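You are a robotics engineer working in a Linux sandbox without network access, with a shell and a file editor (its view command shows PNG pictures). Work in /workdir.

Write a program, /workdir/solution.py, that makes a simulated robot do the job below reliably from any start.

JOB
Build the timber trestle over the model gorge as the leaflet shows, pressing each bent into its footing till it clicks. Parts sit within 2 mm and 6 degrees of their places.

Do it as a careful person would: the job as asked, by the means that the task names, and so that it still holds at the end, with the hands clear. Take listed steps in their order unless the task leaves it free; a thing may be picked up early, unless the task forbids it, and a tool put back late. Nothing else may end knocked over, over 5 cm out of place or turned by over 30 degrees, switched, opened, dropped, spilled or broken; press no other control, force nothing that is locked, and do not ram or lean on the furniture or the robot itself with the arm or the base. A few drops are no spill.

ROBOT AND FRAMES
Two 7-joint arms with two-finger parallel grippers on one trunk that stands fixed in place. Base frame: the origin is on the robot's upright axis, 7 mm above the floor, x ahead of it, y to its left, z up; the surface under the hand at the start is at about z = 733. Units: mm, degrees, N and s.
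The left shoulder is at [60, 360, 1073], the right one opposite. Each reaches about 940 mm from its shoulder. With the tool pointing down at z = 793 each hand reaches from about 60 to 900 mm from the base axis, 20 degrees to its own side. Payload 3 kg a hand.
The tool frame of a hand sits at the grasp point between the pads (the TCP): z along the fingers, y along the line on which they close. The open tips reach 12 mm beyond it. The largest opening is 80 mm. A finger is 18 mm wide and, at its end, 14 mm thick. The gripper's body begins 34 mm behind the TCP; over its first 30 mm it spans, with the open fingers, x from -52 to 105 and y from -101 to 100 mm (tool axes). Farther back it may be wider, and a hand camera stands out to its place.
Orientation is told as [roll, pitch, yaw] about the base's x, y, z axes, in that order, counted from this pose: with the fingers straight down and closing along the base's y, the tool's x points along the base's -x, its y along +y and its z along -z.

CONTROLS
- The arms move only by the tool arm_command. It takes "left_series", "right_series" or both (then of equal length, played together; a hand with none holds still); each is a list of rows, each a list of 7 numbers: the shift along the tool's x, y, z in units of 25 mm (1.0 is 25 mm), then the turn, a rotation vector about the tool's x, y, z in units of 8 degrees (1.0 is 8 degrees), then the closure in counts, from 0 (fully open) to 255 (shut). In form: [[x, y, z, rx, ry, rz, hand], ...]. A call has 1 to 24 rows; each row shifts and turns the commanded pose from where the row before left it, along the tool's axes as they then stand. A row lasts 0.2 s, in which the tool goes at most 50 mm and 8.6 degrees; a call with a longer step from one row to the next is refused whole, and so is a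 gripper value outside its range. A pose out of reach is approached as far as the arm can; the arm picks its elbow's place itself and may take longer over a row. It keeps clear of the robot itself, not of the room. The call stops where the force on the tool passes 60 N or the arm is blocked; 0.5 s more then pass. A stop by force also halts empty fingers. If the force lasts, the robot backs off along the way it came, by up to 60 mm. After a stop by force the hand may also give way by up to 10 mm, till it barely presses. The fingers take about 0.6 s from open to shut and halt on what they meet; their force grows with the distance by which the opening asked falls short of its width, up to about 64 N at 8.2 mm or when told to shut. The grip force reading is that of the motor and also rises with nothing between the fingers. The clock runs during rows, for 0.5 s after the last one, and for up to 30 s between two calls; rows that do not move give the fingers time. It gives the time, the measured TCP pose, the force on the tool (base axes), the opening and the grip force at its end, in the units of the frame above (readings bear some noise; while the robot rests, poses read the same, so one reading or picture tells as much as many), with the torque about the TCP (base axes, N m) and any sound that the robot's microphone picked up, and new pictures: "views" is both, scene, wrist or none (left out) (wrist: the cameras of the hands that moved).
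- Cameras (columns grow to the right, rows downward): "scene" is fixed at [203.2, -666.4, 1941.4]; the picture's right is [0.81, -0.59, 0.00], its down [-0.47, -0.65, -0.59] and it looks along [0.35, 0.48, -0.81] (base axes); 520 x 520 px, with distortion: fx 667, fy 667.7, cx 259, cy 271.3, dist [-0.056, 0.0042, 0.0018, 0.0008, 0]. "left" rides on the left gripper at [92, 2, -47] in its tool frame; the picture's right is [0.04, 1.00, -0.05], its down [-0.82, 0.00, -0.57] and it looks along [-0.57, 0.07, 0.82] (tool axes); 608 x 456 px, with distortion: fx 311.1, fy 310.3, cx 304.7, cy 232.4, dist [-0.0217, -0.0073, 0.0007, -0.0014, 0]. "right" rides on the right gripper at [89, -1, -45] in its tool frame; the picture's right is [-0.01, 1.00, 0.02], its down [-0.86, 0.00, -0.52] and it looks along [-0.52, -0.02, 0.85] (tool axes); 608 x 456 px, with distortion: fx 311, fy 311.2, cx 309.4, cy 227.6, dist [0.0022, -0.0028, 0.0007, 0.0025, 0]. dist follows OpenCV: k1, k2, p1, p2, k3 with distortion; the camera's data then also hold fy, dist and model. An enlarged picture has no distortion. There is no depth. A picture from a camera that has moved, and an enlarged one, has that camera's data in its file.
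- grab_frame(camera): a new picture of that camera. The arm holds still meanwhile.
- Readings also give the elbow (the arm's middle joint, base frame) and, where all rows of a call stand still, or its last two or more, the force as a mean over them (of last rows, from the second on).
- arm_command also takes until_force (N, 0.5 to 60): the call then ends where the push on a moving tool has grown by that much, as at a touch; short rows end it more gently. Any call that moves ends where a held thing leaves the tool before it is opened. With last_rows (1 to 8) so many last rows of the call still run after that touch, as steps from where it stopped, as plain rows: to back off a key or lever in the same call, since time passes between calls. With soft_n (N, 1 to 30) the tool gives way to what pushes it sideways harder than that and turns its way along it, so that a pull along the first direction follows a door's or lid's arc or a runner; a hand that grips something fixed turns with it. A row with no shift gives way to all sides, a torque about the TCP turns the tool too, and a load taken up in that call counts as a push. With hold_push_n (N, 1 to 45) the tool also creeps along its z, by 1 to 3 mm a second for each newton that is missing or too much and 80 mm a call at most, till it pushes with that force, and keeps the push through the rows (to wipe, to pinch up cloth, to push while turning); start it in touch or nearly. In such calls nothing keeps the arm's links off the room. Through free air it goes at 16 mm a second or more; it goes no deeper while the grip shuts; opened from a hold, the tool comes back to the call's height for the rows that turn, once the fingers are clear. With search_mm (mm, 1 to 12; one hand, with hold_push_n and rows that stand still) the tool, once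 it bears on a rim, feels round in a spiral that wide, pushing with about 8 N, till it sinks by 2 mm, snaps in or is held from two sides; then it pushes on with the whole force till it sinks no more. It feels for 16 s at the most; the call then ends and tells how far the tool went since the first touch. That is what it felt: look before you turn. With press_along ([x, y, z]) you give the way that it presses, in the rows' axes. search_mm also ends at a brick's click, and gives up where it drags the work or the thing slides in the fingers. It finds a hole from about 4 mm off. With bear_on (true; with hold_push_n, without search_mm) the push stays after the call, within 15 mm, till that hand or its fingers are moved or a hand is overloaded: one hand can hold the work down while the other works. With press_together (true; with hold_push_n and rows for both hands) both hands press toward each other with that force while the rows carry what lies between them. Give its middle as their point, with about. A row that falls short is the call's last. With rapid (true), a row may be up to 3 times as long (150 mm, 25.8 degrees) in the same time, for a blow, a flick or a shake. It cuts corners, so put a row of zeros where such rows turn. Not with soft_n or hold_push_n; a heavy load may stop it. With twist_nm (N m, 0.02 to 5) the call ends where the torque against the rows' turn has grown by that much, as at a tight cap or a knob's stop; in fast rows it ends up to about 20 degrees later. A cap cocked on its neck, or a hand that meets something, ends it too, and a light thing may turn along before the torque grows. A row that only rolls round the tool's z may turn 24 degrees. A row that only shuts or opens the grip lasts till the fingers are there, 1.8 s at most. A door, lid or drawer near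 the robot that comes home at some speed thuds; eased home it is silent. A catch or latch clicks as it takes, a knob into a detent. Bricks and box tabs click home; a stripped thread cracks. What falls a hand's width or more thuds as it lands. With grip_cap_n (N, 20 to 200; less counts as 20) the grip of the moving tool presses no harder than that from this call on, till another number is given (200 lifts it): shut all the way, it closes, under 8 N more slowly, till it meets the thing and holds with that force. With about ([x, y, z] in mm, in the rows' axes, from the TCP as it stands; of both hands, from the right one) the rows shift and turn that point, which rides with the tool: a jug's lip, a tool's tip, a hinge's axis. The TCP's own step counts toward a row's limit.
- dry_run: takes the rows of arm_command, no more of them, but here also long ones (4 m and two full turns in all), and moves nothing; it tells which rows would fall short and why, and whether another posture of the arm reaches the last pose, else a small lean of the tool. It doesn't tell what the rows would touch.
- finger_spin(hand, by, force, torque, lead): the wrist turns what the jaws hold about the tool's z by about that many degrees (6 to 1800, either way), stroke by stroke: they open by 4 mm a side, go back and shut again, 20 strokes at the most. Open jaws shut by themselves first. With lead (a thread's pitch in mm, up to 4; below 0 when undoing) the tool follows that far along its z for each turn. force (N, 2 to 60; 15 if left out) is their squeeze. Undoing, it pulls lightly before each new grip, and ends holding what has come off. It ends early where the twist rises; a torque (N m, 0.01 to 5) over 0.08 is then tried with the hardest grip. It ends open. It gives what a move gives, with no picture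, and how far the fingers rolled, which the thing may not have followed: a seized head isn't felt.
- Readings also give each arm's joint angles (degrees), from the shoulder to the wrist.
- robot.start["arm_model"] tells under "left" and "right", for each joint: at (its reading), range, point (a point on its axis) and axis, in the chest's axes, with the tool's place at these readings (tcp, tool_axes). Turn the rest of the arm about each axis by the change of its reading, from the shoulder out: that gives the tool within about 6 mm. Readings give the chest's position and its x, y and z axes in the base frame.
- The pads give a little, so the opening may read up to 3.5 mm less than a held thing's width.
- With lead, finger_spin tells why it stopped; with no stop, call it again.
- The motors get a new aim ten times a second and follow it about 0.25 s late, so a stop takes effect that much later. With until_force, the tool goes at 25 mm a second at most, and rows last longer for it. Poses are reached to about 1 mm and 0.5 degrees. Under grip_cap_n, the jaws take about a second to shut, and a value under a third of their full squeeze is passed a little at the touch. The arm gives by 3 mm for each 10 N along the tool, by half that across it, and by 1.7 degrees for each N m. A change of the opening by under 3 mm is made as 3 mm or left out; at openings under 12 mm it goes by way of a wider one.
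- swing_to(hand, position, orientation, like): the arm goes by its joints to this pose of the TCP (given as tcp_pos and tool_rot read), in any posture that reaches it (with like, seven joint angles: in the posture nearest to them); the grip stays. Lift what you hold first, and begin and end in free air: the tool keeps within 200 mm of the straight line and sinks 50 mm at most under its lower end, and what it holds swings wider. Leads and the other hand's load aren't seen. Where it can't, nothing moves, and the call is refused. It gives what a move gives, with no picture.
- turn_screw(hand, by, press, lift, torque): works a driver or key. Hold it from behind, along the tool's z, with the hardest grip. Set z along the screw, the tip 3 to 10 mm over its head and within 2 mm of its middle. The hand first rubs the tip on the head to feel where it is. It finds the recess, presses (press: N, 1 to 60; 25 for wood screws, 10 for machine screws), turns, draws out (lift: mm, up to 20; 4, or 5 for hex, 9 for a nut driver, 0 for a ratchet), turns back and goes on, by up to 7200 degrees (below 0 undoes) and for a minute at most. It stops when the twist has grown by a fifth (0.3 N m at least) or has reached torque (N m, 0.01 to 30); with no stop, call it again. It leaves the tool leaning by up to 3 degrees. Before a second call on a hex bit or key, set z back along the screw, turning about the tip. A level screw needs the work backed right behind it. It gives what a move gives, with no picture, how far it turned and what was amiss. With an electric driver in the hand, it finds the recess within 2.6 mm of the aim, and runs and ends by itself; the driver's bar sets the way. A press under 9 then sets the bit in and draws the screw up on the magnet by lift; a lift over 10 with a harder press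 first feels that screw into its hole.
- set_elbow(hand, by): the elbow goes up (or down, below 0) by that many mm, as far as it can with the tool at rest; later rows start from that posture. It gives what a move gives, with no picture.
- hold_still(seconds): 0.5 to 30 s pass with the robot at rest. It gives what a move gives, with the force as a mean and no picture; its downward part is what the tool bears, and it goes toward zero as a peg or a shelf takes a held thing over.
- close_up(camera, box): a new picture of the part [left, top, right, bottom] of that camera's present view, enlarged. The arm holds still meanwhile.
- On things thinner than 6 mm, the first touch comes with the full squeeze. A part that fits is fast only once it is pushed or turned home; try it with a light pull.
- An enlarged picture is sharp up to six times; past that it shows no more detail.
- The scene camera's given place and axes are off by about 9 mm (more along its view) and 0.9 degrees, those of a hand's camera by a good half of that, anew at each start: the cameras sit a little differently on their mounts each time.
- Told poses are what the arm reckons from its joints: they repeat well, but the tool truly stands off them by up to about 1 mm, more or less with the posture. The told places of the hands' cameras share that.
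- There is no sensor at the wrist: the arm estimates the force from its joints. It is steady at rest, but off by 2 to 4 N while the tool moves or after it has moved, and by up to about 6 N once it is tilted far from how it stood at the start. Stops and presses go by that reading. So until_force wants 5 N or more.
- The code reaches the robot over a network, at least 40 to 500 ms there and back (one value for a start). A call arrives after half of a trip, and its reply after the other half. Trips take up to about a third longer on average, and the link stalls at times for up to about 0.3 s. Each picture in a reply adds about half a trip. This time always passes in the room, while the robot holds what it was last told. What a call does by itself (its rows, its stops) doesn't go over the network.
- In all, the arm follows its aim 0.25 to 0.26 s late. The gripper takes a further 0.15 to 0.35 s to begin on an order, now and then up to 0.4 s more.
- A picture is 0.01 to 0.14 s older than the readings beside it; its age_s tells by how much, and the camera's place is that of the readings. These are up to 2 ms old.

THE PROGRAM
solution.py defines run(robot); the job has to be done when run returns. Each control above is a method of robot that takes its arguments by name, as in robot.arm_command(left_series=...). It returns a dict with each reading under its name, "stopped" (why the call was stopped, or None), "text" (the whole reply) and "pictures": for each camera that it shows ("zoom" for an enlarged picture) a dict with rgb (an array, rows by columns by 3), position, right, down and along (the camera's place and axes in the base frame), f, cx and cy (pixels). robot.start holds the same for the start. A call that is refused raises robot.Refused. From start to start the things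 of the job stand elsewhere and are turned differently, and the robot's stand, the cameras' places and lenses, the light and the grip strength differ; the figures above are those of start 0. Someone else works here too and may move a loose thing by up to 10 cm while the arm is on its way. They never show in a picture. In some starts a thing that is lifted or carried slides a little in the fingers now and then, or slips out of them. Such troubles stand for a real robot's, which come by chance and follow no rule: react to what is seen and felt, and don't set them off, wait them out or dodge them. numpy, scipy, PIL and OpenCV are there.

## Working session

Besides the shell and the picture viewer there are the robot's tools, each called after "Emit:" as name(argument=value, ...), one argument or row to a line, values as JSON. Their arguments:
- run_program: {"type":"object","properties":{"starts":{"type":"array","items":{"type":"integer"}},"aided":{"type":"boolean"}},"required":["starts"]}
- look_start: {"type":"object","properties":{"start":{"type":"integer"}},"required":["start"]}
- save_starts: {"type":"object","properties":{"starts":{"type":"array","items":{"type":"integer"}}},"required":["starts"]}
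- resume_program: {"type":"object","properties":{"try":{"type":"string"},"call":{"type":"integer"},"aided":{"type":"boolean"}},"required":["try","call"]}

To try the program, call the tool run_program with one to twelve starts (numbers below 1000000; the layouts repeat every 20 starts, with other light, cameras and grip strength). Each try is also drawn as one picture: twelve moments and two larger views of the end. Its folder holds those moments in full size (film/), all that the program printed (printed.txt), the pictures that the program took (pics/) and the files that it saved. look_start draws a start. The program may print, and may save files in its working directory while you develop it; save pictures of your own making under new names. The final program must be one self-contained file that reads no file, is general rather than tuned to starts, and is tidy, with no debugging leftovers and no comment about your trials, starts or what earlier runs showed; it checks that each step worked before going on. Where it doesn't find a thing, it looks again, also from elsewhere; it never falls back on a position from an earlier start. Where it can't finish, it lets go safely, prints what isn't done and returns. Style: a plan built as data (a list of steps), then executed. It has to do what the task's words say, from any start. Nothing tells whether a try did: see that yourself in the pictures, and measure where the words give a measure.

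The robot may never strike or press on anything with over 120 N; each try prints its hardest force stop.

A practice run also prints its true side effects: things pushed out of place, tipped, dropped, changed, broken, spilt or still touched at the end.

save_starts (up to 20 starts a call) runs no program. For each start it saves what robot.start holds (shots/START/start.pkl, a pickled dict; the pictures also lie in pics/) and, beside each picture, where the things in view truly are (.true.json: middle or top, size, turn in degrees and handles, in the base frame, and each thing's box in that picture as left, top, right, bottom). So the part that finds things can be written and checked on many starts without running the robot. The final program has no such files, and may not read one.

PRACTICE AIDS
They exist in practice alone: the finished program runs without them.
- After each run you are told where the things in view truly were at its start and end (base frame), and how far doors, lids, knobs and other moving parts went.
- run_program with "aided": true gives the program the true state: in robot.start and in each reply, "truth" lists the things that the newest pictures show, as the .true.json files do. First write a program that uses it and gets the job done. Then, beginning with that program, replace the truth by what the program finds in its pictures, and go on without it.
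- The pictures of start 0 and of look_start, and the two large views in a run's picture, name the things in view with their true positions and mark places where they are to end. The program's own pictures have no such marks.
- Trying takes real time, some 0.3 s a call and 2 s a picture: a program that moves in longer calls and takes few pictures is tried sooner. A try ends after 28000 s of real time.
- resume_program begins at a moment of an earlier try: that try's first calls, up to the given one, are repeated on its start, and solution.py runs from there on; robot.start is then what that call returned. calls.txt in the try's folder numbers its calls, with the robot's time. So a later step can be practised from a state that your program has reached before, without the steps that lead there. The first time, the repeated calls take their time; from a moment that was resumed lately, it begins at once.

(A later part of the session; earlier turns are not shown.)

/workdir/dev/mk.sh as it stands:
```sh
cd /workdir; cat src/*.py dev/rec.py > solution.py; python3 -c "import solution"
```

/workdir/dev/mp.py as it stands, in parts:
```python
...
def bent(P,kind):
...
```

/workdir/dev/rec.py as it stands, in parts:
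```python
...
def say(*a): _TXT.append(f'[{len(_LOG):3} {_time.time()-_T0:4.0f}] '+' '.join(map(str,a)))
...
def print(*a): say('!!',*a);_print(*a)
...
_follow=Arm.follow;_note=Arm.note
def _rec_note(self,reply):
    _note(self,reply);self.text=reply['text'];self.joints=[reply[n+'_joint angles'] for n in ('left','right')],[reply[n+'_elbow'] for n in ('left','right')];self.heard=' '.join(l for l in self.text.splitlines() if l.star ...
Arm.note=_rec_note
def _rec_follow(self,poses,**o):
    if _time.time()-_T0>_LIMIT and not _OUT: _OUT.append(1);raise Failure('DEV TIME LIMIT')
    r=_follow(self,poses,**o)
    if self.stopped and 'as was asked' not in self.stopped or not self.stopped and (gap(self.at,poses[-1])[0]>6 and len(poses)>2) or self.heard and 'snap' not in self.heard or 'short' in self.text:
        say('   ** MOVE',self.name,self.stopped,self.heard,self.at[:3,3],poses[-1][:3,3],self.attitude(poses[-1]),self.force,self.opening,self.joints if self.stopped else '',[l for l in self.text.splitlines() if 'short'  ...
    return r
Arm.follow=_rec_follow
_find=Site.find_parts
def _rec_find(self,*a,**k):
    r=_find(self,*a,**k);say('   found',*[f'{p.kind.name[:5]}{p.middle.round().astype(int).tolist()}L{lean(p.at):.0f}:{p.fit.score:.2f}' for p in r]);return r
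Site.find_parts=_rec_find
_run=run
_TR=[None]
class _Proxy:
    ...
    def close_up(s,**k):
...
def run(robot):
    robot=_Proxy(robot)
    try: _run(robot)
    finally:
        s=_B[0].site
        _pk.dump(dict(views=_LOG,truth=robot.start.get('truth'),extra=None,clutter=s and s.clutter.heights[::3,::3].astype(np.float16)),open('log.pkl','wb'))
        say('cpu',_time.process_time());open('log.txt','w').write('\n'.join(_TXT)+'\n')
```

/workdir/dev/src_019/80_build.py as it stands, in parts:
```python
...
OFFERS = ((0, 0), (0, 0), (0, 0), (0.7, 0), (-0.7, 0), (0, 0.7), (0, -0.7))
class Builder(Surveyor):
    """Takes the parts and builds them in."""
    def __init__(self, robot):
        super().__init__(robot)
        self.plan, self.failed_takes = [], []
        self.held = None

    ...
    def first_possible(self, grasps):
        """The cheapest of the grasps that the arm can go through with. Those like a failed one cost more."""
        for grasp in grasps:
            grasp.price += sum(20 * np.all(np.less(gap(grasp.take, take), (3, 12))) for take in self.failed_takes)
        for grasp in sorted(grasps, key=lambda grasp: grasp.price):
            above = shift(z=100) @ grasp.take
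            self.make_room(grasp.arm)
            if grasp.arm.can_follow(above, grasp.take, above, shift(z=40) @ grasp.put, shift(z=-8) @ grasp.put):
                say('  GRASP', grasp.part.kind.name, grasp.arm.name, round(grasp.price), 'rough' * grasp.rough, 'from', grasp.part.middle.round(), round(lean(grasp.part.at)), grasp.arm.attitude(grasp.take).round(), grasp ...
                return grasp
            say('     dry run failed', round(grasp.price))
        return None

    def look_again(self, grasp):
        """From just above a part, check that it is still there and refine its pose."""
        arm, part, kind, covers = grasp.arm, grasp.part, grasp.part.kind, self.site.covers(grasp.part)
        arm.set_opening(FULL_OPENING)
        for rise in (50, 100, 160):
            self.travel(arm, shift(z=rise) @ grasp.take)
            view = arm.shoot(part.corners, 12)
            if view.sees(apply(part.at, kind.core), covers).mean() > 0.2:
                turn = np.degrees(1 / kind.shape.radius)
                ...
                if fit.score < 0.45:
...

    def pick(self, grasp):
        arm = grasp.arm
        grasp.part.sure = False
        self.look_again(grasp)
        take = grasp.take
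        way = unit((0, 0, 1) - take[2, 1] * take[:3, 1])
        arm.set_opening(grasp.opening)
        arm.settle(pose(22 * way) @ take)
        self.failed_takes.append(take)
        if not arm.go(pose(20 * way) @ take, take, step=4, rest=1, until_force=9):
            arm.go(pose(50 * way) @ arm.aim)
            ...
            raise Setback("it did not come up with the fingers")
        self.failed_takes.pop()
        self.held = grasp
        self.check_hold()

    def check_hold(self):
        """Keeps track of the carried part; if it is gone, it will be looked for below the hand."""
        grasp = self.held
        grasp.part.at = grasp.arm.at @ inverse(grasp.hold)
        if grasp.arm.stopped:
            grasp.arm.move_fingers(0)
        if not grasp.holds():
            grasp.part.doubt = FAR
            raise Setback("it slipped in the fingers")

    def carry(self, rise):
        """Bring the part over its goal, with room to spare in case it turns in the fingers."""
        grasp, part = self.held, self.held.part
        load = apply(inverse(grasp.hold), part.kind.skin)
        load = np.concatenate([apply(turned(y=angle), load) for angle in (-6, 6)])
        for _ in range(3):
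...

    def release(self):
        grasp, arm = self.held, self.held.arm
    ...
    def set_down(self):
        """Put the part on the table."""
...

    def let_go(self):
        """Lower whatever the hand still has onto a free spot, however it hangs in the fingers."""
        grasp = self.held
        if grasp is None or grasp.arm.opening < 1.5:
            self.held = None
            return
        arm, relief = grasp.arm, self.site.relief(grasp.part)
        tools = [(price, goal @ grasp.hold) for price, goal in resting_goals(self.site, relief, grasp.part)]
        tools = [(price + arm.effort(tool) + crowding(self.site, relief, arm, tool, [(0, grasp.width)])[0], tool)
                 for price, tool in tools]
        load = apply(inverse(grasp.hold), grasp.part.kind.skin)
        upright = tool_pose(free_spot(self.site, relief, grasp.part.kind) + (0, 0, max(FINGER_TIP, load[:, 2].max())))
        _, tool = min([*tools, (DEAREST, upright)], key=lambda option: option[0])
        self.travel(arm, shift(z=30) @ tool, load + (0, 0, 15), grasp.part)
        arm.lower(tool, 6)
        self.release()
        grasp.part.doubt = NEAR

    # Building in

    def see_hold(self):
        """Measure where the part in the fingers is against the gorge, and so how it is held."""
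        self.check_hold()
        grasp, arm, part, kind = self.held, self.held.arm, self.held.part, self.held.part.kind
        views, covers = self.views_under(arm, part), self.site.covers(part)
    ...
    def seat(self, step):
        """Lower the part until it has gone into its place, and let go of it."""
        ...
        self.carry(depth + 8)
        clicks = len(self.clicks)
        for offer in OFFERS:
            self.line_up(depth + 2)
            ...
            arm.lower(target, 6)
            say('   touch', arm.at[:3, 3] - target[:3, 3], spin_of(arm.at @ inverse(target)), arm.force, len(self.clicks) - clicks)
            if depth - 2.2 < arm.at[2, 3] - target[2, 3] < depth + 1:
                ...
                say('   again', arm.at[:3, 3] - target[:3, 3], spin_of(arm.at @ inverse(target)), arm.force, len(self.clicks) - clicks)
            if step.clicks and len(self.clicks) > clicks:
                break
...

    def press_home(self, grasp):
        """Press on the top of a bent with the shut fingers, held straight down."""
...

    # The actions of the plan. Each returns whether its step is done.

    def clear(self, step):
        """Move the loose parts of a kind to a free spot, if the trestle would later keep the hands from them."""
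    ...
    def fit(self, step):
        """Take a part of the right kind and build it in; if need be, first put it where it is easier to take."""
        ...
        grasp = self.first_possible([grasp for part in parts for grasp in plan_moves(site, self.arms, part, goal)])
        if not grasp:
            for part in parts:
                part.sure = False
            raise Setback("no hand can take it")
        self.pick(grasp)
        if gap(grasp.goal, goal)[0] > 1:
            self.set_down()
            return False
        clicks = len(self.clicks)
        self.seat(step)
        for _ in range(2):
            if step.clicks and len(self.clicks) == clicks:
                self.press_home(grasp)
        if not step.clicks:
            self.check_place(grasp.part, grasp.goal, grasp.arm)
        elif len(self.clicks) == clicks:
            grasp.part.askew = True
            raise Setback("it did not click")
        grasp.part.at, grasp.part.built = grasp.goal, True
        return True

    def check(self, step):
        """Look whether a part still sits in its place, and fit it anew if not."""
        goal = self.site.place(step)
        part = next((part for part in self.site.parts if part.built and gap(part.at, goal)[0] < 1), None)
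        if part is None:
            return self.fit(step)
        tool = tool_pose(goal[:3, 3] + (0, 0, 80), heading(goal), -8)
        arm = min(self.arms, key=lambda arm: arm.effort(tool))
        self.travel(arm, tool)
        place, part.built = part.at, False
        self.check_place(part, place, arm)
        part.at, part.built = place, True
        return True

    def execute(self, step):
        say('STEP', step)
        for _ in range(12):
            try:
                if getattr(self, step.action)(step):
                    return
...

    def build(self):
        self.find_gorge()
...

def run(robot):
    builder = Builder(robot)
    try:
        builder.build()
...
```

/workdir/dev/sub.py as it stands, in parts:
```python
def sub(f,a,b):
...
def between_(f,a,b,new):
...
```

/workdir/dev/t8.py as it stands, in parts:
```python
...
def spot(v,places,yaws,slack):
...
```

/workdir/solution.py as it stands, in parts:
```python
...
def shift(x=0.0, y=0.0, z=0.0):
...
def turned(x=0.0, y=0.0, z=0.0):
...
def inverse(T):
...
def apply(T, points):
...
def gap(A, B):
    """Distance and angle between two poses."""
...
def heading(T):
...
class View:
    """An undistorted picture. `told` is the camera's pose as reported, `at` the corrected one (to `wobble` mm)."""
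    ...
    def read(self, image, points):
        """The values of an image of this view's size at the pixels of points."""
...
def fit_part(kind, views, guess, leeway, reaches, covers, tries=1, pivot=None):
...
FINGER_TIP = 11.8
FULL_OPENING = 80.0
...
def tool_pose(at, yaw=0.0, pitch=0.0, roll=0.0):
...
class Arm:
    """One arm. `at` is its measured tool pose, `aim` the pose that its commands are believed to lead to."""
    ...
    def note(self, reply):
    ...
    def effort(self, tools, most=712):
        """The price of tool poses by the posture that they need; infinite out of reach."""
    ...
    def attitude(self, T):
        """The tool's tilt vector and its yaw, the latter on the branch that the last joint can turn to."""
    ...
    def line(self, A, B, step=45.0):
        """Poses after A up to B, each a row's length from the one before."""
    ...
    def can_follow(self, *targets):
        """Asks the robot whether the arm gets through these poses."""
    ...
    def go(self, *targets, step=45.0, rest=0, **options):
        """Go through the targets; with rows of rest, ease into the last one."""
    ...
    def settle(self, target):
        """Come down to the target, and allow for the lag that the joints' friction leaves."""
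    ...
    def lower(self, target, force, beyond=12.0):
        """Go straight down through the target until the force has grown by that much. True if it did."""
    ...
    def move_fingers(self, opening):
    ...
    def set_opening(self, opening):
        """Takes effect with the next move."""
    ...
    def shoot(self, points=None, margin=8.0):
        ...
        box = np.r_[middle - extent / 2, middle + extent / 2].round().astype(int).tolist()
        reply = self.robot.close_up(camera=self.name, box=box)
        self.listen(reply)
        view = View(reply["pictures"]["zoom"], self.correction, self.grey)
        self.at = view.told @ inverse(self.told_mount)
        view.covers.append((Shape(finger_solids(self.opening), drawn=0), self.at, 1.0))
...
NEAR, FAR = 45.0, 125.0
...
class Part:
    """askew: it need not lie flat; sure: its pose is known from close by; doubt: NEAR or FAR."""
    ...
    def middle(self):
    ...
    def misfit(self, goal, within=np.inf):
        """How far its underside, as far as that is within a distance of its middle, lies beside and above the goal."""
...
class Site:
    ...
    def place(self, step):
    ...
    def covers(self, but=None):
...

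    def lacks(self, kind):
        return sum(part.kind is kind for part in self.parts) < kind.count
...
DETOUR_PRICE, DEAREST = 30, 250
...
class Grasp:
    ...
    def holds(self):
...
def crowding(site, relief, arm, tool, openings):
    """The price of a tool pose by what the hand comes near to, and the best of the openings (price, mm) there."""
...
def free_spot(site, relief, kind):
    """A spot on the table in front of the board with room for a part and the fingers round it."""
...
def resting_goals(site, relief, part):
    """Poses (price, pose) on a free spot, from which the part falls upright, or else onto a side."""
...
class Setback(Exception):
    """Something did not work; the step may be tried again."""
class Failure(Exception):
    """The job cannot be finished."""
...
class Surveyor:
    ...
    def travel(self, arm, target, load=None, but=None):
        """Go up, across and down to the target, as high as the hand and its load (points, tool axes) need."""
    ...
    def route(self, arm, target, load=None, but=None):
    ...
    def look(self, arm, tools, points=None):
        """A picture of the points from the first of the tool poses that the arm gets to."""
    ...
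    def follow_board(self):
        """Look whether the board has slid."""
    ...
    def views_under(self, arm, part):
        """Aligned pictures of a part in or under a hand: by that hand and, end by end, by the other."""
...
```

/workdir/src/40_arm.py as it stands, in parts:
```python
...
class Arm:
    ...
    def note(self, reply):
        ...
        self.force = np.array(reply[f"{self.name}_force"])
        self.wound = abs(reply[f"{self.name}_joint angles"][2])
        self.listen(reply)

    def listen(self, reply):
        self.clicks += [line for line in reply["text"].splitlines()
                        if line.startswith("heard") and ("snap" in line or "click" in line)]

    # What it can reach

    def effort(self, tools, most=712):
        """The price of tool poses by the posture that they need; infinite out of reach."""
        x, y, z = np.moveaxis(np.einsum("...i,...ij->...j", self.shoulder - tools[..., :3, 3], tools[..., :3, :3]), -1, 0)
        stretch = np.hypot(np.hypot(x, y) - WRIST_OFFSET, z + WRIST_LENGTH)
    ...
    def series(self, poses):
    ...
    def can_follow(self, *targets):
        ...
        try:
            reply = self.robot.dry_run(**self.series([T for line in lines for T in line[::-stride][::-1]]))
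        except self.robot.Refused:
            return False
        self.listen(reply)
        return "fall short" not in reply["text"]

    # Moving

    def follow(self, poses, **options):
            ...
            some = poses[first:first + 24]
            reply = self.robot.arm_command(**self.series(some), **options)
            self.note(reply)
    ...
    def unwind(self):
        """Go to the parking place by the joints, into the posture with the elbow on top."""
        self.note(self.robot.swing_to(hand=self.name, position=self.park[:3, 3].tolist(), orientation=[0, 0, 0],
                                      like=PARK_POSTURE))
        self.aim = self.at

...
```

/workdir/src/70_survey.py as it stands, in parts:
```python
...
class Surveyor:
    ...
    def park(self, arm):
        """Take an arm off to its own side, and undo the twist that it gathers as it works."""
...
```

```bash
cd /workdir; cat src/30_vision.py; cat dev/lg.sh dev/sub.py; cat /tmp/b2.txt; ps aux | grep b2 | head -3; nproc
```

```text
# ---------------------------------------------------------------- pictures

# Middle and half width of each colour's tones, counted from the grey of the footings.
COLOURS = {
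    "grass": ((-0.5, -0.04, 0.35), (0.62, 0.11, 0.2)),
    "stone": ((0.0, -0.005, 0.0), (0.65, 0.04, 0.08)),
    "dark timber": ((-1.0, 0.21, 0.24), (0.8, 0.11, 0.22)),
    "light timber": ((-0.25, 0.29, 0.44), (0.5, 0.16, 0.3)),
    "sleepers": ((-0.8, 0.07, 0.03), (0.45, 0.07, 0.13)),
    "red": ((-0.4, 0.85, 0.4), (0.9, 0.45, 0.55)),
}


def camera_pose(picture):
    axes = np.array([picture["right"], picture["down"], picture["along"]], float).T
    return pose(picture["position"], Rotation.from_matrix(axes).as_matrix())


class View:
    """An undistorted picture. `told` is the camera's pose as reported, `at` the corrected one (to `wobble` mm)."""

    def __init__(self, picture, correction=np.eye(4), grey=None):
        self.rgb = np.ascontiguousarray(picture["rgb"], np.uint8)
        self.f = float(picture["f"])
        self.centre = np.array([picture["cx"], picture["cy"]], float) - 0.5
        if picture.get("dist") is not None:
            lens = np.array([[self.f, 0, self.centre[0]], [0, picture.get("fy", self.f), self.centre[1]], [0, 0, 1]])
            ideal = lens.copy()
            ideal[1, 1] = self.f
            self.rgb = cv2.undistort(self.rgb, lens, np.array(picture["dist"], float), None, ideal)
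        self.size = np.array(self.rgb.shape[1::-1])
        self.told = camera_pose(picture)
        self.at = self.told @ correction
        self.covers, self.wobble = [], 0.6
        self._tones, self._edges, self._likeness = {}, {}, {}
        self.grey = np.median(self.tones(1.2), (0, 1)) if grey is None else grey

    def tones(self, blur):
        """Logarithmic brightness and two colour differences: steps in them do not depend on the light."""
        if blur not in self._tones:
            r, g, b = cv2.split(np.log(cv2.GaussianBlur(self.rgb.astype(np.float32), (0, 0), 0.6) + 14))
            self._tones[blur] = cv2.GaussianBlur(cv2.merge([(r + g + b) / 3, r - g, (r + g) / 2 - b]), (0, 0), blur)
        return self._tones[blur]

    def likeness(self, middle, width):
        """How well each pixel matches a colour, from 0 to 1."""
        if middle not in self._likeness:
            off = (self.tones(0.7) - np.float32(self.grey + middle)) / np.float32(width)
            self._likeness[middle] = 1 / (1 + np.square(off * off).sum(2) ** 2)
        return self._likeness[middle]

    def edge_maps(self, slack):
        """For eight directions: how clearly an edge with that normal passes within `slack` pixels."""
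        slack = max(1, round(slack))
        if slack not in self._edges:
            blur = 0.7 if slack < 4 else 1.2 if slack < 8 else 2.0
            dx, dy = (cv2.Sobel(self.tones(blur), -1, *d, scale=0.3 * np.hypot(blur, 0.9)) for d in ((1, 0), (0, 1)))
            xx, yy, xy = (cv2.GaussianBlur(p.sum(2), (0, 0), blur) for p in (dx * dx, dy * dy, dx * dy))
            maps = []
            for angle in np.arange(8) * np.pi / 4:
                share = np.maximum((xx - yy) * np.float32(np.cos(angle)) + 2 * xy * np.float32(np.sin(angle)), 0)
                found = cv2.dilate((share / (xx + yy + 0.05 ** 2)) ** 2, disc(slack))
                maps.append(cv2.GaussianBlur(found, (0, 0), 0.6 * slack))
            self._edges[slack] = np.array(maps) - 0.5 * np.mean(maps, 0)
        return self._edges[slack]

    def flat(self, points):
        """Pixels of points given in the camera's axes."""
        return points[..., :2] / np.maximum(points[..., 2:], 1.0) * self.f + self.centre

    def pixels(self, points):
        return self.flat(apply(inverse(self.at), points))

    def shows(self, pixels, border=2):
        return np.all((pixels >= border) & (pixels <= self.size - 1 - border), -1)

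    def sees(self, points, covers=(), border=4):
        """Which of the points are in the picture and behind none of the covers (shape, pose, margin)."""
        local = apply(inverse(self.at), points)
        seen = self.shows(self.flat(local), border) & (local[:, 2] > 20)
        for shape, at, grow in [*covers, *self.covers]:
            if seen.any():
                seen[seen] = ~shape.hides(apply(inverse(at), self.at[:3, 3]), apply(inverse(at), points[seen]), grow)
        return seen

    def depths(self, covers):
        """How far each pixel sees before it comes near one of the covers. Those at the border see nothing."""
        coarse = self.size // 2
        pixels = (np.mgrid[:coarse[0], :coarse[1]].T.reshape(-1, 2) + 0.5) * self.size / coarse - 0.5
        eye, ends = self.at[:3, 3], self.at[:3, 3] + 2000 * self.rays(pixels)
        shares = np.min([shape.meets(apply(inverse(at), eye), apply(inverse(at), ends), grow)
                         for shape, at, grow in [*covers, *self.covers]], 0)
        depths = cv2.erode(np.float32(2000 * shares).reshape(coarse[::-1]), disc(1))
        return np.pad(cv2.resize(depths, tuple(self.size - 2), interpolation=cv2.INTER_NEAREST), 1)

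    def read(self, image, points):
        """The values of an image of this view's size at the pixels of points."""
        column, row = np.moveaxis(self.pixels(points).round().clip(0, self.size - 1).astype(int), -1, 0)
        return image[row, column]

    def tone(self, points):
        """The usual tone of those of the points that are in the picture."""
        shown = self.shows(self.pixels(points))
        return np.median(self.read(self.tones(0.7), points[shown | ~shown.any()]), 0)

    def rays(self, pixels):
        slopes = (np.asarray(pixels, float) - self.centre) / self.f
        return np.concatenate([slopes, np.ones_like(slopes[..., :1])], -1) @ self.at[:3, :3].T

    def on_level(self, pixels, z):
        rays = self.rays(pixels)
        return self.at[:3, 3] + rays * (z - self.at[2, 3]) / np.minimum(rays[..., 2:], -1e-3)


def disc(radius):
    return cv2.getStructuringElement(cv2.MORPH_ELLIPSE, (2 * radius + 1, 2 * radius + 1))


def sample(image, pixels):
    grid = np.ascontiguousarray(pixels, np.float32).reshape(pixels.shape[0], -1, 2)
    found = cv2.remap(image, grid, None, cv2.INTER_LINEAR, borderMode=cv2.BORDER_REPLICATE)
    return found.reshape(pixels.shape[:-1] + image.shape[2:])


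# ---------------------------------------------------------------- fitting shapes to edges

def visible_edges(view, shape, seen_as, covers, among=slice(None)):
    """Indices, pixels and picture normals of the edge points of a shape whose pose in the camera is seen_as."""
    index = shape.edges_seen(np.linalg.inv(seen_as)[:3, 3], among)
    points = apply(seen_as, shape.points[index])
    keep = view.sees(apply(view.at, points), covers)
    index, points = index[keep], points[keep]
    pixels = view.flat(points)
    along = view.flat(points + shape.along[index] @ seen_as[:3, :3].T) - pixels
    keep = np.linalg.norm(along, axis=1) * points[:, 2] / view.f > 0.3
    return index[keep], pixels[keep], unit(along[keep, ::-1] * (1, -1))


def edge_offsets(view, pixels, normals, reach):
    """Offsets along the normals of the three best steps in tone within reach, and their strengths."""
    blur = 0.7 if reach < 7 else 1.2 if reach < 16 else 2.0
    pitch = 0.7 * blur
    steps = np.arange(-int(reach / pitch) - 2, int(reach / pitch) + 3) * pitch
    line = pixels[:, None] + steps[:, None] * normals[:, None]
    side = (normals[:, ::-1] * (1, -1))[:, None] * 1.5 * blur
    tones = [sample(view.tones(blur), line + k * side) for k in (-2, -1, 0, 1, 2)]
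    mean = sum(tones) / 5
    across = np.linalg.norm(mean[:, 2:] - mean[:, :-2], axis=2) / (2 * pitch) * np.hypot(blur, 0.9) * 2.5
    skew = np.linalg.norm(tones[3] - tones[1], axis=2)[:, 2:-2] / (3 * blur) * np.hypot(blur, 0.9) * 2.5
    before, here, after = across[:, :-2], across[:, 1:-1], across[:, 2:]
    strength = np.where((here > before) & (here >= after) & (skew < 0.5 * here + 0.02), here, 0)
    offset = steps[2:-2] + pitch * np.clip(0.5 * (before - after) / np.minimum(before - 2 * here + after, -1e-9), -1, 1)
    best = np.argsort(-strength, 1)[:, :3]
    return np.take_along_axis(offset, best, 1), np.take_along_axis(strength, best, 1)


def lone_edges(pixels, normals, apart=3.0):
    """False for edge points that have a parallel edge so close by that the two blur into one."""
    delta = pixels[None] - pixels[:, None]
    across = np.abs((delta * normals[:, None]).sum(2))
    near = (delta ** 2).sum(2) < 64
    return ~(near & (across > 0.6) & (across < apart) & (np.abs(normals @ normals.T) > 0.95)).any(1)


def on_outline(view, shape, seen_as, pixels, normals):
    """Which edge points have the shape on one side only."""
    back = np.linalg.inv(view.at @ seen_as)
    one, two = (shape.hides(apply(back, view.at[:3, 3]), apply(back, view.at[:3, 3] + 2000 * view.rays(pixels + k * normals)))
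                for k in (-2, 2))
    return one ^ two


@dataclass
class Fit:
    values: np.ndarray
    scores: list
    counts: list

    @property
    def score(self):
        """Share of the expected edge points at which the pictures show an edge."""
        return float(np.dot(self.scores, self.counts) / max(sum(self.counts), 25))

    @property
    def evidence(self):
        """Of two fits to the same pictures, the one that explains more edges has more of this."""
        return (self.score - 0.3) * sum(self.counts)


def fit_edges(sights, poses_of, leeway, reaches, values, most=350):
    """Find the values for which the shapes' edges lie on the pictures' edges.

    sights: (view, shape, covers); poses_of(values): the shape's pose in the camera for each sight;
    leeway: how far each value may plausibly be from zero; reaches: search widths in mm, round by round;
    values: where to start.
    """
    leeway = np.asarray(leeway, float)
    for reach in reaches:
        found, counts = [], []
        for (view, shape, covers), seen_as in zip(sights, poses_of(values)):
            index, pixels, normals = visible_edges(view, shape, seen_as, covers)
            counts.append(len(index))
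            keep = np.arange(len(index))[::len(index) // most + 1]
            per_mm = view.f / max(apply(seen_as, shape.points[index].mean(0) if len(index) else shape.middle)[2], 20)
            width = max(reach * per_mm, 2.0)
            if width < 7:
                keep = keep[lone_edges(pixels[keep], normals[keep])]
            index, pixels, normals = index[keep], pixels[keep], normals[keep]
            offset, strength = edge_offsets(view, pixels, normals, width) if len(index) else np.zeros((2, 0, 3))
            trust = strength ** 2 / (strength ** 2 + 0.07 ** 2) * np.sqrt(strength / (strength[:, :1] + 1e-9))
            if reach > 1.2 and (outer := on_outline(view, shape, seen_as, pixels, normals)).sum() > 0.1 * len(index):
                trust[~outer] *= 0.15
            found.append((view, shape.points[index], normals, (pixels * normals).sum(1)[:, None] + offset, trust,
                          np.full(len(index), width), np.full(len(index), max(0.8, 0.16 * per_mm))))
        goal, trust, width, close = (np.concatenate([f[k] for f in found]) for k in (3, 4, 5, 6))

        def lines(trial):
            return np.concatenate([(f[0].flat(apply(T, f[1])) * f[2]).sum(1) for f, T in zip(found, poses_of(trial))])

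        here = lines(values)
        slopes = np.array([(lines(values + 1e-3 * row) - here) * 1e3 for row in np.diag(leeway)]).T
        change, rows = np.zeros(len(leeway)), np.arange(len(here))
        for share in (0.7, 0.5, 0.35, 0.25, 0.2, 0.2):
            errors = goal - (here + slopes @ change)[:, None]
            weights = trust / (1 + (errors / (share * width[:, None] + 0.2)) ** 2) ** 2
            pick = weights.argmax(1)
            weight = weights[rows, pick] / (0.25 * width + 0.8) ** 2
            normal = slopes.T @ (slopes * weight[:, None]) + np.eye(len(leeway))
            change = np.linalg.solve(normal, slopes.T @ (weight * (goal[rows, pick] - here)) - values / leeway)
        values = values + change * leeway
    hits = (np.minimum(trust * 2.5, 1) * (np.abs(goal - lines(values)[:, None]) < close[:, None])).max(1)
    scores = [h.mean() if len(h) else 0.0 for h in np.split(hits, np.cumsum([len(f[1]) for f in found])[:-1])]
    return Fit(values, scores, counts)


def fit_pose(shape, views, guess, leeway, reaches, covers=(), tries=1, pivot=None):
    """The pose near the guess that fits the pictures.

    leeway: three shifts and three turns in the pivot's frame, which is the shape's middle unless given.
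    Further tries start from ever farther round the guess.
    Each of several cameras may stand a little beside its reckoned place.
    """
    pivot = pose(apply(guess, shape.middle)) if pivot is None else pivot
    back = inverse(pivot) @ guess
    leeway = np.maximum([*leeway, *np.repeat([view.wobble * (len(views) > 1) for view in views], 2)], 1e-3)

    def placed(values):
        return pivot @ nudged(np.eye(4), values) @ back

    def poses_of(values):
        return [shift(*aside) @ inverse(view.at) @ placed(values) for view, aside in zip(views, values[6:].reshape(-1, 2))]

    def fit_from(start):
        return fit_edges([(view, shape, covers) for view in views], poses_of, leeway, reaches, np.pad(start, (0, 2 * len(views))))

    best = fit_from(np.zeros(6))
    for k, start in enumerate(np.random.default_rng(0).normal(size=(tries - 1, 6))):
        if best.score < 0.8 - 0.01 * k and (fit := fit_from((0.8 + 0.1 * k) * start * leeway[:6])).score > best.score + 0.02:
            best = fit
    return placed(best.values), best


def ends_offset(kind, views, at, covers, reach):
    """How far a dark part whose looks repeat lies along itself from a pose, by where the darkness ends."""
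    half, offsets = kind.shape.high[1], np.arange(-2 * reach - 24, 2 * reach + 25) / 2
    step = np.pad(np.sign(np.arange(-12, 13)) / 12, 12)
    contrast = -np.abs(offsets[24:-24]) / 100
    for view, side in itertools.product(views, (-1, 1)):
        z = 0 if side * apply(inverse(at), view.at[:3, 3])[1] > half else kind.sketch.high[2]
        points = apply(at, [(x, side * half + y, z) for y in offsets for x in (-4, 0, 4)])
        light = np.where(view.sees(points, covers), view.read(view.tones(0.7), points)[:, 0], np.nan)
        contrast += np.nan_to_num(np.correlate(light.reshape(-1, 3).mean(1), side * step)).clip(0)
    return offsets[24 + contrast.argmax()]


def socket_is_opposite(kind, views, at, covers):
    """Whether a block's socket is in the face that should be its top, judged by the better seen of the two faces."""
    looks = [(0, False)]
    for view, (z, side) in itertools.product(views, ((0, -1), (kind.shape.high[2], 1))):
        points = apply(at, grid((0, 0, z), (15, 2, 0), 0.5))
        if view.sees(points, covers).all():
            light = view.read(view.tones(0.7), points)[:, 0].reshape(9, -1).mean(0)
            hollow = np.abs(light[3:] - light[:-3]).max() > 0.09
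            looks.append((side * unit(view.at[:3, 3] - points[0]) @ at[:3, 2], hollow == (side > 0)))
    return max(looks)[1]


def fit_part(kind, views, guess, leeway, reaches, covers, tries=1, pivot=None, lengthwise=20):
    at, fit = fit_pose(kind.shape, views, guess, leeway, reaches, covers, tries, pivot)
    if kind.repeats:
        at = at @ shift(y=ends_offset(kind, views, at, covers, lengthwise))
        at, fit = fit_pose(kind.shape, views, at, leeway, reaches[1:], covers, pivot=pivot)
    return at, fit


# ---------------------------------------------------------------- searching for shapes

def grid(middle, half, pitch):
    axes = [m + pitch * np.arange(-int(h / pitch), int(h / pitch) + 1) for m, h in zip(middle, half)]
    return np.stack(np.meshgrid(*axes), -1).reshape(-1, len(axes))


class Search:
    """Looks for a shape by rating many poses at once. masks: for each view, where the shape's core points may show."""

    def __init__(self, shape, core, views, masks, covers=()):
        self.shape, self.core, self.views = shape, core, views
        self.masks = [cv2.dilate(mask, disc(1)) for mask in masks]
        self.depths = [view.depths(covers) for view in views]
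        shares = np.cumsum(shape.lengths ** -0.5)
        self.some = np.searchsorted(shares, np.linspace(0, shares[-1], 130))

    def promising(self, points):
        """Which of the points lie near the masks in most of the pictures that have them in sight."""
        seen, matched = np.zeros((2, len(points)))
        for k, (view, mask) in enumerate(zip(self.views, self.masks)):
            *_, (index,), (shows,) = self.project(k, np.eye(4)[None], points)
            seen += shows
            matched += shows & (cv2.dilate(cv2.blur(mask, (5, 5)), disc(round(view.f / 80))).take(index) > 0.6)
        return matched > np.maximum(0.7 * seen, min(1, len(self.views) - 1))

    def project(self, k, poses, points):
        """Camera matrices of the poses and, for each, the points' columns, rows, flat indices and whether they show."""
        view = self.views[k]
        lens = np.array([[view.f, 0, view.centre[0]], [0, view.f, view.centre[1]], [0, 0, 1]])
        matrices = np.moveaxis(lens @ inverse(view.at)[:3] @ poses, 1, 0).astype(np.float32, order="C")
        x, y, z = matrices @ np.c_[points, np.ones(len(points))].T.astype(np.float32)
        width, height = view.size.tolist()
        column, row = (np.clip(p / z.clip(1) + 0.5, 0, n - 1) for p, n in ((x, width), (y, height)))
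        index = row.astype(np.int32) * width + column.astype(np.int32)
        return matrices, column, row, index, z.clip(1) < self.depths[k].take(index)

    def tint(self, k, poses):
        *_, index, seen = self.project(k, poses, self.core)
        return self.masks[k].take(index), seen

    def outline(self, k, poses, slack):
        view, shape, some = self.views[k], self.shape, self.some
        matrices, column, row, index, seen = self.project(k, poses, shape.points[some])
        dx, dy, dz = matrices[..., :3] @ shape.along[some].T.astype(np.float32)
        layer = (np.arctan2(column * dz - dx, dy - row * dz) * (8 / np.pi) + 8.5).astype(np.int32) & 7
        eyes = np.einsum("nji,nj->ni", poses[:, :3, :3], view.at[:3, 3] - poses[:, :3, 3])
        one, two = (eyes @ side.T > (side * shape.points[some]).sum(1) for side in shape.sides[:, some])
        edges = view.edge_maps(slack * view.f / np.median(matrices[2, :, 3]).clip(50))
        return edges.take(index + layer * edges[0].size), seen & ((one ^ two) | (one & ~shape.smooth[some]))

    def pooled(self, measure, poses, *more):
        """The mean of a measure over all points that show; less where few do."""
        total, shown = np.zeros((2, len(poses)))
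        for k, view in enumerate(self.views):
            inside = np.flatnonzero(view.shows(view.pixels(poses[:, :3] @ np.r_[self.shape.middle, 1])))
            for some in np.array_split(inside, len(inside) // 2000 + 1) if len(inside) else ():
                values, seen = measure(k, poses[some], *more)
                total[some] += (values * seen).mean(1)
                shown[some] += seen.mean(1)
        return total / (shown + 0.2)

    def rate(self, poses, slack=None):
        tint = self.pooled(self.tint, poses)
        return 0.8 * tint + self.pooled(self.outline, poses, slack) if slack else tint

    def distinct(self, poses, scores, apart, count):
        """Indices of the best poses that differ from all better ones."""
        corners = poses[:, :3] @ np.r_[np.c_[self.shape.low, self.shape.high, self.shape.corners[1]], [[1, 1, 1]]]
        left, best = np.argsort(-scores), []
        while len(left) and len(best) < count:
            best.append(left[0])
            left = left[np.abs(corners[left] - corners[left[0]]).max((1, 2)) > apart]
        return best

    def find(self, turns, places, slack, leeway, count=3):
        """The likeliest poses, best first. They start as shift(place) @ turn and may stray by about the leeway."""
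        shifts = np.zeros((len(places), 4, 4))
        shifts[:, :3, 3] = places
        tints = np.array([self.rate(shifts + turn) for turn in turns])
        order = np.argsort(-tints, axis=None)[:min((tints > 0.4).sum(), 60000)]
        if not len(order):
            return []
        turn, place = np.divmod(order, len(places))
        poses = np.array(turns)[turn] + shifts[place]
        poses = poses[self.distinct(poses, self.rate(poses, slack), 2 * slack, 8 * count)]
        random, brood = np.random.default_rng(0), 50
        for share in (1, 0.8, 0.6, 0.45, 0.3):
            steps = random.normal(size=(len(poses) * brood, 6)) * leeway * share
            steps[::brood] = 0
            trials = np.repeat(poses @ pose(self.shape.middle), brood, 0)
            trials[:, :3, 3] += steps[:, :3]
            trials[:, :3, :3] = Rotation.from_rotvec(steps[:, 3:], degrees=True).as_matrix() @ trials[:, :3, :3]
            trials = trials @ pose(-self.shape.middle)
            scores = self.rate(trials, slack * (1 if share > 0.7 else 0.45))
            pick = scores.reshape(-1, brood).argmax(1) + brood * np.arange(len(poses))
            poses, scores = trials[pick], scores[pick]
        return list(poses[self.distinct(poses, scores, 1.5 * slack, count)])
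#!/bin/sh
# lg.sh RUNDIR_OR_START FROM TO : compact log between picture numbers
d=$(ls -d /workdir/runs/*_start$1 2>/dev/null | tail -1); [ -z "$d" ] && d=$1
grep -v -e 'dry run' -e settle -e align -e '  press' $d/log.txt | sed 's/  */ /g; s/\[ /[/g; s/ \]/]/g' | awk -v a=${2:-0} -v b=${3:-9999} '{n=substr($1,2)+0; if(n>=a&&n<=b)print}' | cut -c1-${4:-220}
def sub(f,a,b):
    import glob
    f=glob.glob('/workdir/src/%s*.py'%f)[0] if f.isdigit() else f
    s=open(f).read();assert s.count(a)==1,(f,s.count(a),a);open(f,'w').write(s.replace(a,b))
def between_(f,a,b,new):
    "replace from the start of a up to (not including) b"
    import glob
    f=glob.glob('/workdir/src/%s*.py'%f)[0] if f.isdigit() else f
    s=open(f).read();assert s.count(a)==1,(f,s.count(a),a);i=s.index(a);j=s.index(b,i+1) if b else len(s);open(f,'w').write(s[:i]+new+s[j:])
/018_start0 21tr(3s); 25st(2s); 28st(3s); 31ta(4s); 41me(3s); 65sh(2s); 77ab(4s); 89ab(4s); 130tr(2s); 136tr(2s); 155pl(2s); 167pl(2s)
/018_start2 21tr(8s) FALSE track[581.  -9. 766.]L0 e5 0.73/0.87 MISSED[('track', [581.0, -6.0, 769.0])]; 27tr(6s); 36tr(6s); 45tr(5s); 52st(4s); 55pl(4s); 58pl(3s); 61ta(22s) 0.64/0.91; 71me(4s); 95sh(2s); 105ab(4s); 117ab(4s); 158tr(3s); 174pl(3s); 208pl(2s); 220pl(2s)
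/018_start5 21tr(3s); 25st(2s); 28st(3s); 31pl(3s); 34pl(3s); 37ta(5s); 47me(3s); 78ab(4s); 90ab(4s); 129tr(3s); 145pl(3s); 157pl(2s)
2
```

```bash
cd /workdir; cat > /tmp/e.py <<'EOF'
exec(open('/workdir/dev/sub.py').read())
# ---- arm: one place for calls
sub('40','''        self.wound = abs(reply[f"{self.name}_joint angles"][2])
        self.listen(reply)

    def listen(self, reply):
        self.clicks += [line for line in reply["text"].splitlines()
                        if line.startswith("heard") and ("snap" in line or "click" in line)]
''','''        self.wound = abs(reply[f"{self.name}_joint angles"][2])

    def call(self, control, **arguments):
        """Use one of the robot's controls, and listen for clicks."""
        try:
            reply = getattr(self.robot, control)(**arguments)
        except self.robot.Refused as refusal:
            raise Setback(refusal) from refusal
        self.clicks += [line for line in reply["text"].splitlines()
                        if line.startswith("heard") and ("snap" in line or "click" in line)]
        return reply
''')
sub('40','''        try:
            reply = self.robot.dry_run(**self.series([T for line in lines for T in line[::-stride][::-1]]))
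        except self.robot.Refused:
            return False
        self.listen(reply)
        return "fall short" not in reply["text"]
''','''        poses = [T for line in lines for T in line[::-stride][::-1]]
        with suppress(Setback):
            return "fall short" not in self.call("dry_run", **self.series(poses))["text"]
        return False
''')
sub('40','reply = self.robot.arm_command(**self.series(some), **options)','reply = self.call("arm_command", **self.series(some), **options)')
sub('40','''        self.note(self.robot.swing_to(hand=self.name, position=self.park[:3, 3].tolist(), orientation=[0, 0, 0],
                                      like=PARK_POSTURE))
''','''        place = self.park[:3, 3].tolist()
        self.note(self.call("swing_to", hand=self.name, position=place, orientation=[0, 0, 0], like=PARK_POSTURE))
''')
sub('40','''        reply = self.robot.close_up(camera=self.name, box=box)
        self.listen(reply)
        view = View(reply["pictures"]["zoom"], self.correction, self.grey)
''','''        view = View(self.call("close_up", camera=self.name, box=box)["pictures"]["zoom"], self.correction, self.grey)
''')
# ---- builder
sub('80','self.plan, self.failed_takes = [], []','self.plan, self.tried = [], []')
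sub('80','Those like a failed one cost more.','Those like one already tried cost more.')
sub('80','for take in self.failed_takes)','for take in self.tried)')
sub('80','''            self.travel(arm, shift(z=rise) @ grasp.take)
''','''            tool = shift(z=rise) @ grasp.take
            if rise > 100 and not arm.can_follow(tool):
                return
            self.travel(arm, tool)
''')
sub('80','''        grasp.part.sure = False
        self.look_again(grasp)
''','''        grasp.part.sure = False
        self.tried.append(grasp.take)
        self.look_again(grasp)
''')
sub('80','''        self.failed_takes.append(take)
''','')
between_('80','''        self.failed_takes.pop()
''','    def release(self):','''        self.held = grasp
        self.check_hold()

    def check_hold(self):
        grasp = self.held
        grasp.part.at = grasp.arm.at @ inverse(grasp.hold)
        if not grasp.holds():
            raise Setback("it slipped in the fingers")

    def carry(self, rise):
        """Bring the part over its goal, with room to spare in case it turns in the fingers."""
        grasp, part = self.held, self.held.part
        load = apply(inverse(grasp.hold), part.kind.skin)
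        load = np.concatenate([apply(turned(y=angle), load) for angle in (-6, 6)])
        self.travel(grasp.arm, shift(z=rise + part.kind.shape.radius / 10) @ grasp.put, load, part)
        self.check_hold()

''')
between_('80','    def let_go(self):','    # Building in','''    def let_go(self):
        """Lower whatever the hand still has onto a free spot. If it is gone, it will be looked for below the hand."""
        if not self.held:
            return
        site, grasp, arm, part = self.site, self.held, self.held.arm, self.held.part
        part.at, part.doubt = arm.at @ inverse(grasp.hold), FAR
        arm.move_fingers(0)
        if arm.opening < 1.5:
            self.held = None
            return
        relief, load = site.relief(part), apply(inverse(grasp.hold), part.kind.skin)
        tools = [(price, goal @ grasp.hold) for price, goal in resting_goals(site, relief, part)]
        tools = [(price + arm.effort(tool) + crowding(site, relief, arm, tool, [(0, grasp.width)])[0], tool)
                 for price, tool in tools]
        tools.append((DEAREST, tool_pose(free_spot(site, relief, part.kind) + (0, 0, max(FINGER_TIP, load[:, 2].max())))))
        for _, tool in sorted(tools, key=lambda option: option[0]):
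            if self.route(arm, shift(z=30) @ tool, load + (0, 0, 15), part):
                break
        self.travel(arm, shift(z=30) @ tool, load + (0, 0, 15), part)
        arm.lower(tool, 6)
        self.release()
        part.doubt = NEAR

''')
sub('80','''        clicks = len(self.clicks)
        for offer in OFFERS:''','''        self.clicks.clear()
        for offer in OFFERS:''')
s=open('src/80_build.py').read().replace('len(self.clicks) - clicks)','len(self.clicks))');open('src/80_build.py','w').write(s)
sub('80','if step.clicks and len(self.clicks) > clicks:','if self.clicks:')
between_('80','    def press_home(self, grasp):','    # The actions of the plan','''    def press_home(self, bent):
        """Press on the top of a bent with the shut fingers, held straight down."""
        top = apply(bent.at, (0, 0, bent.kind.shape.high[2] + FINGER_TIP))
        options = [(arm, tool_pose(top, heading(bent.at) + yaw)) for arm in self.arms for yaw in (0, 180)]
        arm, tool = min(options, key=lambda one: one[0].effort(one[1]) + np.dot(gap(one[1], one[0].aim), (0.02, 0.03)))
        arm.set_opening(0)
        self.travel(arm, shift(z=12) @ tool)
        arm.settle(shift(z=4) @ tool)
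        arm.press(tool)
        arm.go(shift(z=45) @ arm.aim, step=12)

    def sits_right(self, part, arm):
        """Look from two sides whether a built part under that hand is in its place."""
        turn = np.degrees(1 / part.kind.shape.radius)
        arm.move_fingers(FULL_OPENING)
        seen = Part(part.kind, *fit_part(part.kind, self.views_under(arm, part), part.at, (1, 1, 1, turn, turn, turn),
                                         (2.5, 1.5, 0.8, 0.5), self.site.covers(part), 8))
        say('   CHECK', seen.fit.values[:6], np.round(seen.fit.scores, 2), np.round(seen.misfit(part.at), 2))
        return seen.fit.score > 0.4 and np.all(np.less([*seen.misfit(part.at), gap(seen.at, part.at)[1]], (2.5, 1.8, 5)))

''')
between_('80','''        if not grasp:
            for part in parts:''','    def build(self):','''        if not grasp:
            site.mistaken += parts
            site.parts = [part for part in site.parts if part not in parts]
            raise Setback("no hand can take it")
        self.pick(grasp)
        if gap(grasp.goal, goal)[0] > 1:
            self.set_down()
            return False
        self.seat(step)
        grasp.part.at, grasp.part.built = grasp.goal, True
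        return True

    def press(self, step):
        """Press a bent into its footing until it clicks. If no click is heard, look whether it is home."""
        for _ in range(2):
            if (bent := self.site.built_in(step)) and not self.clicks:
                self.press_home(bent)
        return bool(bent and self.clicks) or self.check(step)

    def check(self, step):
        """Look whether a part sits in its place, if need be a second time from elsewhere. Fit it anew if not."""
        part = self.site.built_in(step)
        if not part:
            self.fit(step)
            return False
        above = part.middle + (0, 0, part.kind.shape.middle[2] + 65)
        looks = [(arm, tool_pose(above, heading(self.site.at) + yaw, -8)) for arm in self.arms for yaw in (0, -35, 35)]
        looks.sort(key=lambda look: look[0].effort(look[1]))
        looks[:0] = [(arm, arm.aim) for arm in self.arms if np.linalg.norm(arm.aim[:3, 3] - above) < 45]
        for arm, tool in looks[:2]:
            if tool is not arm.aim:
                self.travel(arm, tool)
            if self.sits_right(part, arm):
                return True
        part.built, part.askew = False, True
        raise Setback("it does not sit right")

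    def execute(self, step):
        say('STEP', step)
        self.tried, troubled = [], False
        for _ in range(14):
            try:
                if troubled:
                    self.let_go()
                    self.follow_board()
                    troubled = False
                if getattr(self, step.action)(step):
                    return
            except Setback as setback:
                print(f"Setback ({step}): {setback}.")
                troubled = True
        raise Failure(f"it was not possible to {step}")

''')
between_('80','''

def run(robot):''','','''
    def withdraw(self):
        """Put down what is still held, and take the hands clear."""
        for _ in range(3):
            with suppress(Setback, Failure):
                self.let_go()
        for arm in list(self.busy):
            with suppress(Setback):
                self.park(arm)


def run(robot):
    builder = Builder(robot)
    try:
        builder.build()
        print("The trestle is built.")
    except (Setback, Failure) as failure:
        print(f"Stopped: {failure}. Not done: {'; '.join(map(str, builder.plan)) or 'the whole trestle'}.")
    finally:
        builder.withdraw()
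''')
sub('50','''    def lacks(self, kind):''','''    def built_in(self, step):
        return next((part for part in self.parts if part.built and gap(part.at, self.place(step))[0] < 1), None)

    def lacks(self, kind):''')
# ---- recorder
between_('dev/rec.py','def _rec_follow(','Arm.follow=_rec_follow','''def _rec_follow(self,poses,**o):
    if _time.time()-_T0>_LIMIT and not _OUT: _OUT.append(1);raise Failure('DEV TIME LIMIT')
    try: return _follow(self,poses,**o)
    finally:
        self.most=max(getattr(self,'most',0),self.wound)
        if self.stopped and 'as was asked' not in self.stopped or not self.stopped and (gap(self.at,poses[-1])[0]>6 and len(poses)>2) or self.heard and 'snap' not in self.heard or 'short' in self.text:
            say('   ** MOVE',self.name,self.stopped,self.heard,self.at[:3,3],poses[-1][:3,3],self.attitude(poses[-1]),self.force,self.opening,self.joints[0][self.side<0],[l for l in self.text.splitlines() if 'short' in l])
_unwind=Arm.unwind
def _rec_unwind(self):
    j,a=self.joints[0][self.side<0],self.at[:3,3].round();_unwind(self);say('     unwind',self.name,a,np.round(j),np.round(self.joints[0][self.side<0]),self.stopped)
Arm.unwind=_rec_unwind
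''')
sub('dev/rec.py',"self.text=reply['text'];","self.text=reply['text'];self.stopped=reply.get('stopped');")
sub('dev/rec.py',"""    try: _run(robot)
""","""    try: _run(robot)
    except Exception:
        import traceback;print(traceback.format_exc())
""")
sub('dev/rec.py',"say('cpu',_time.process_time())","say('cpu',_time.process_time(),'most wound',[a.most for a in _B[0].arms])")
EOF
python3 /tmp/e.py && sh dev/mk.sh && python3 -m pyflakes solution.py 2>&1 | head; python3 -c "import solution"; cat /tmp/b2.txt | tail -n +4
```

```text
python3.13: No module named pyflakes
```

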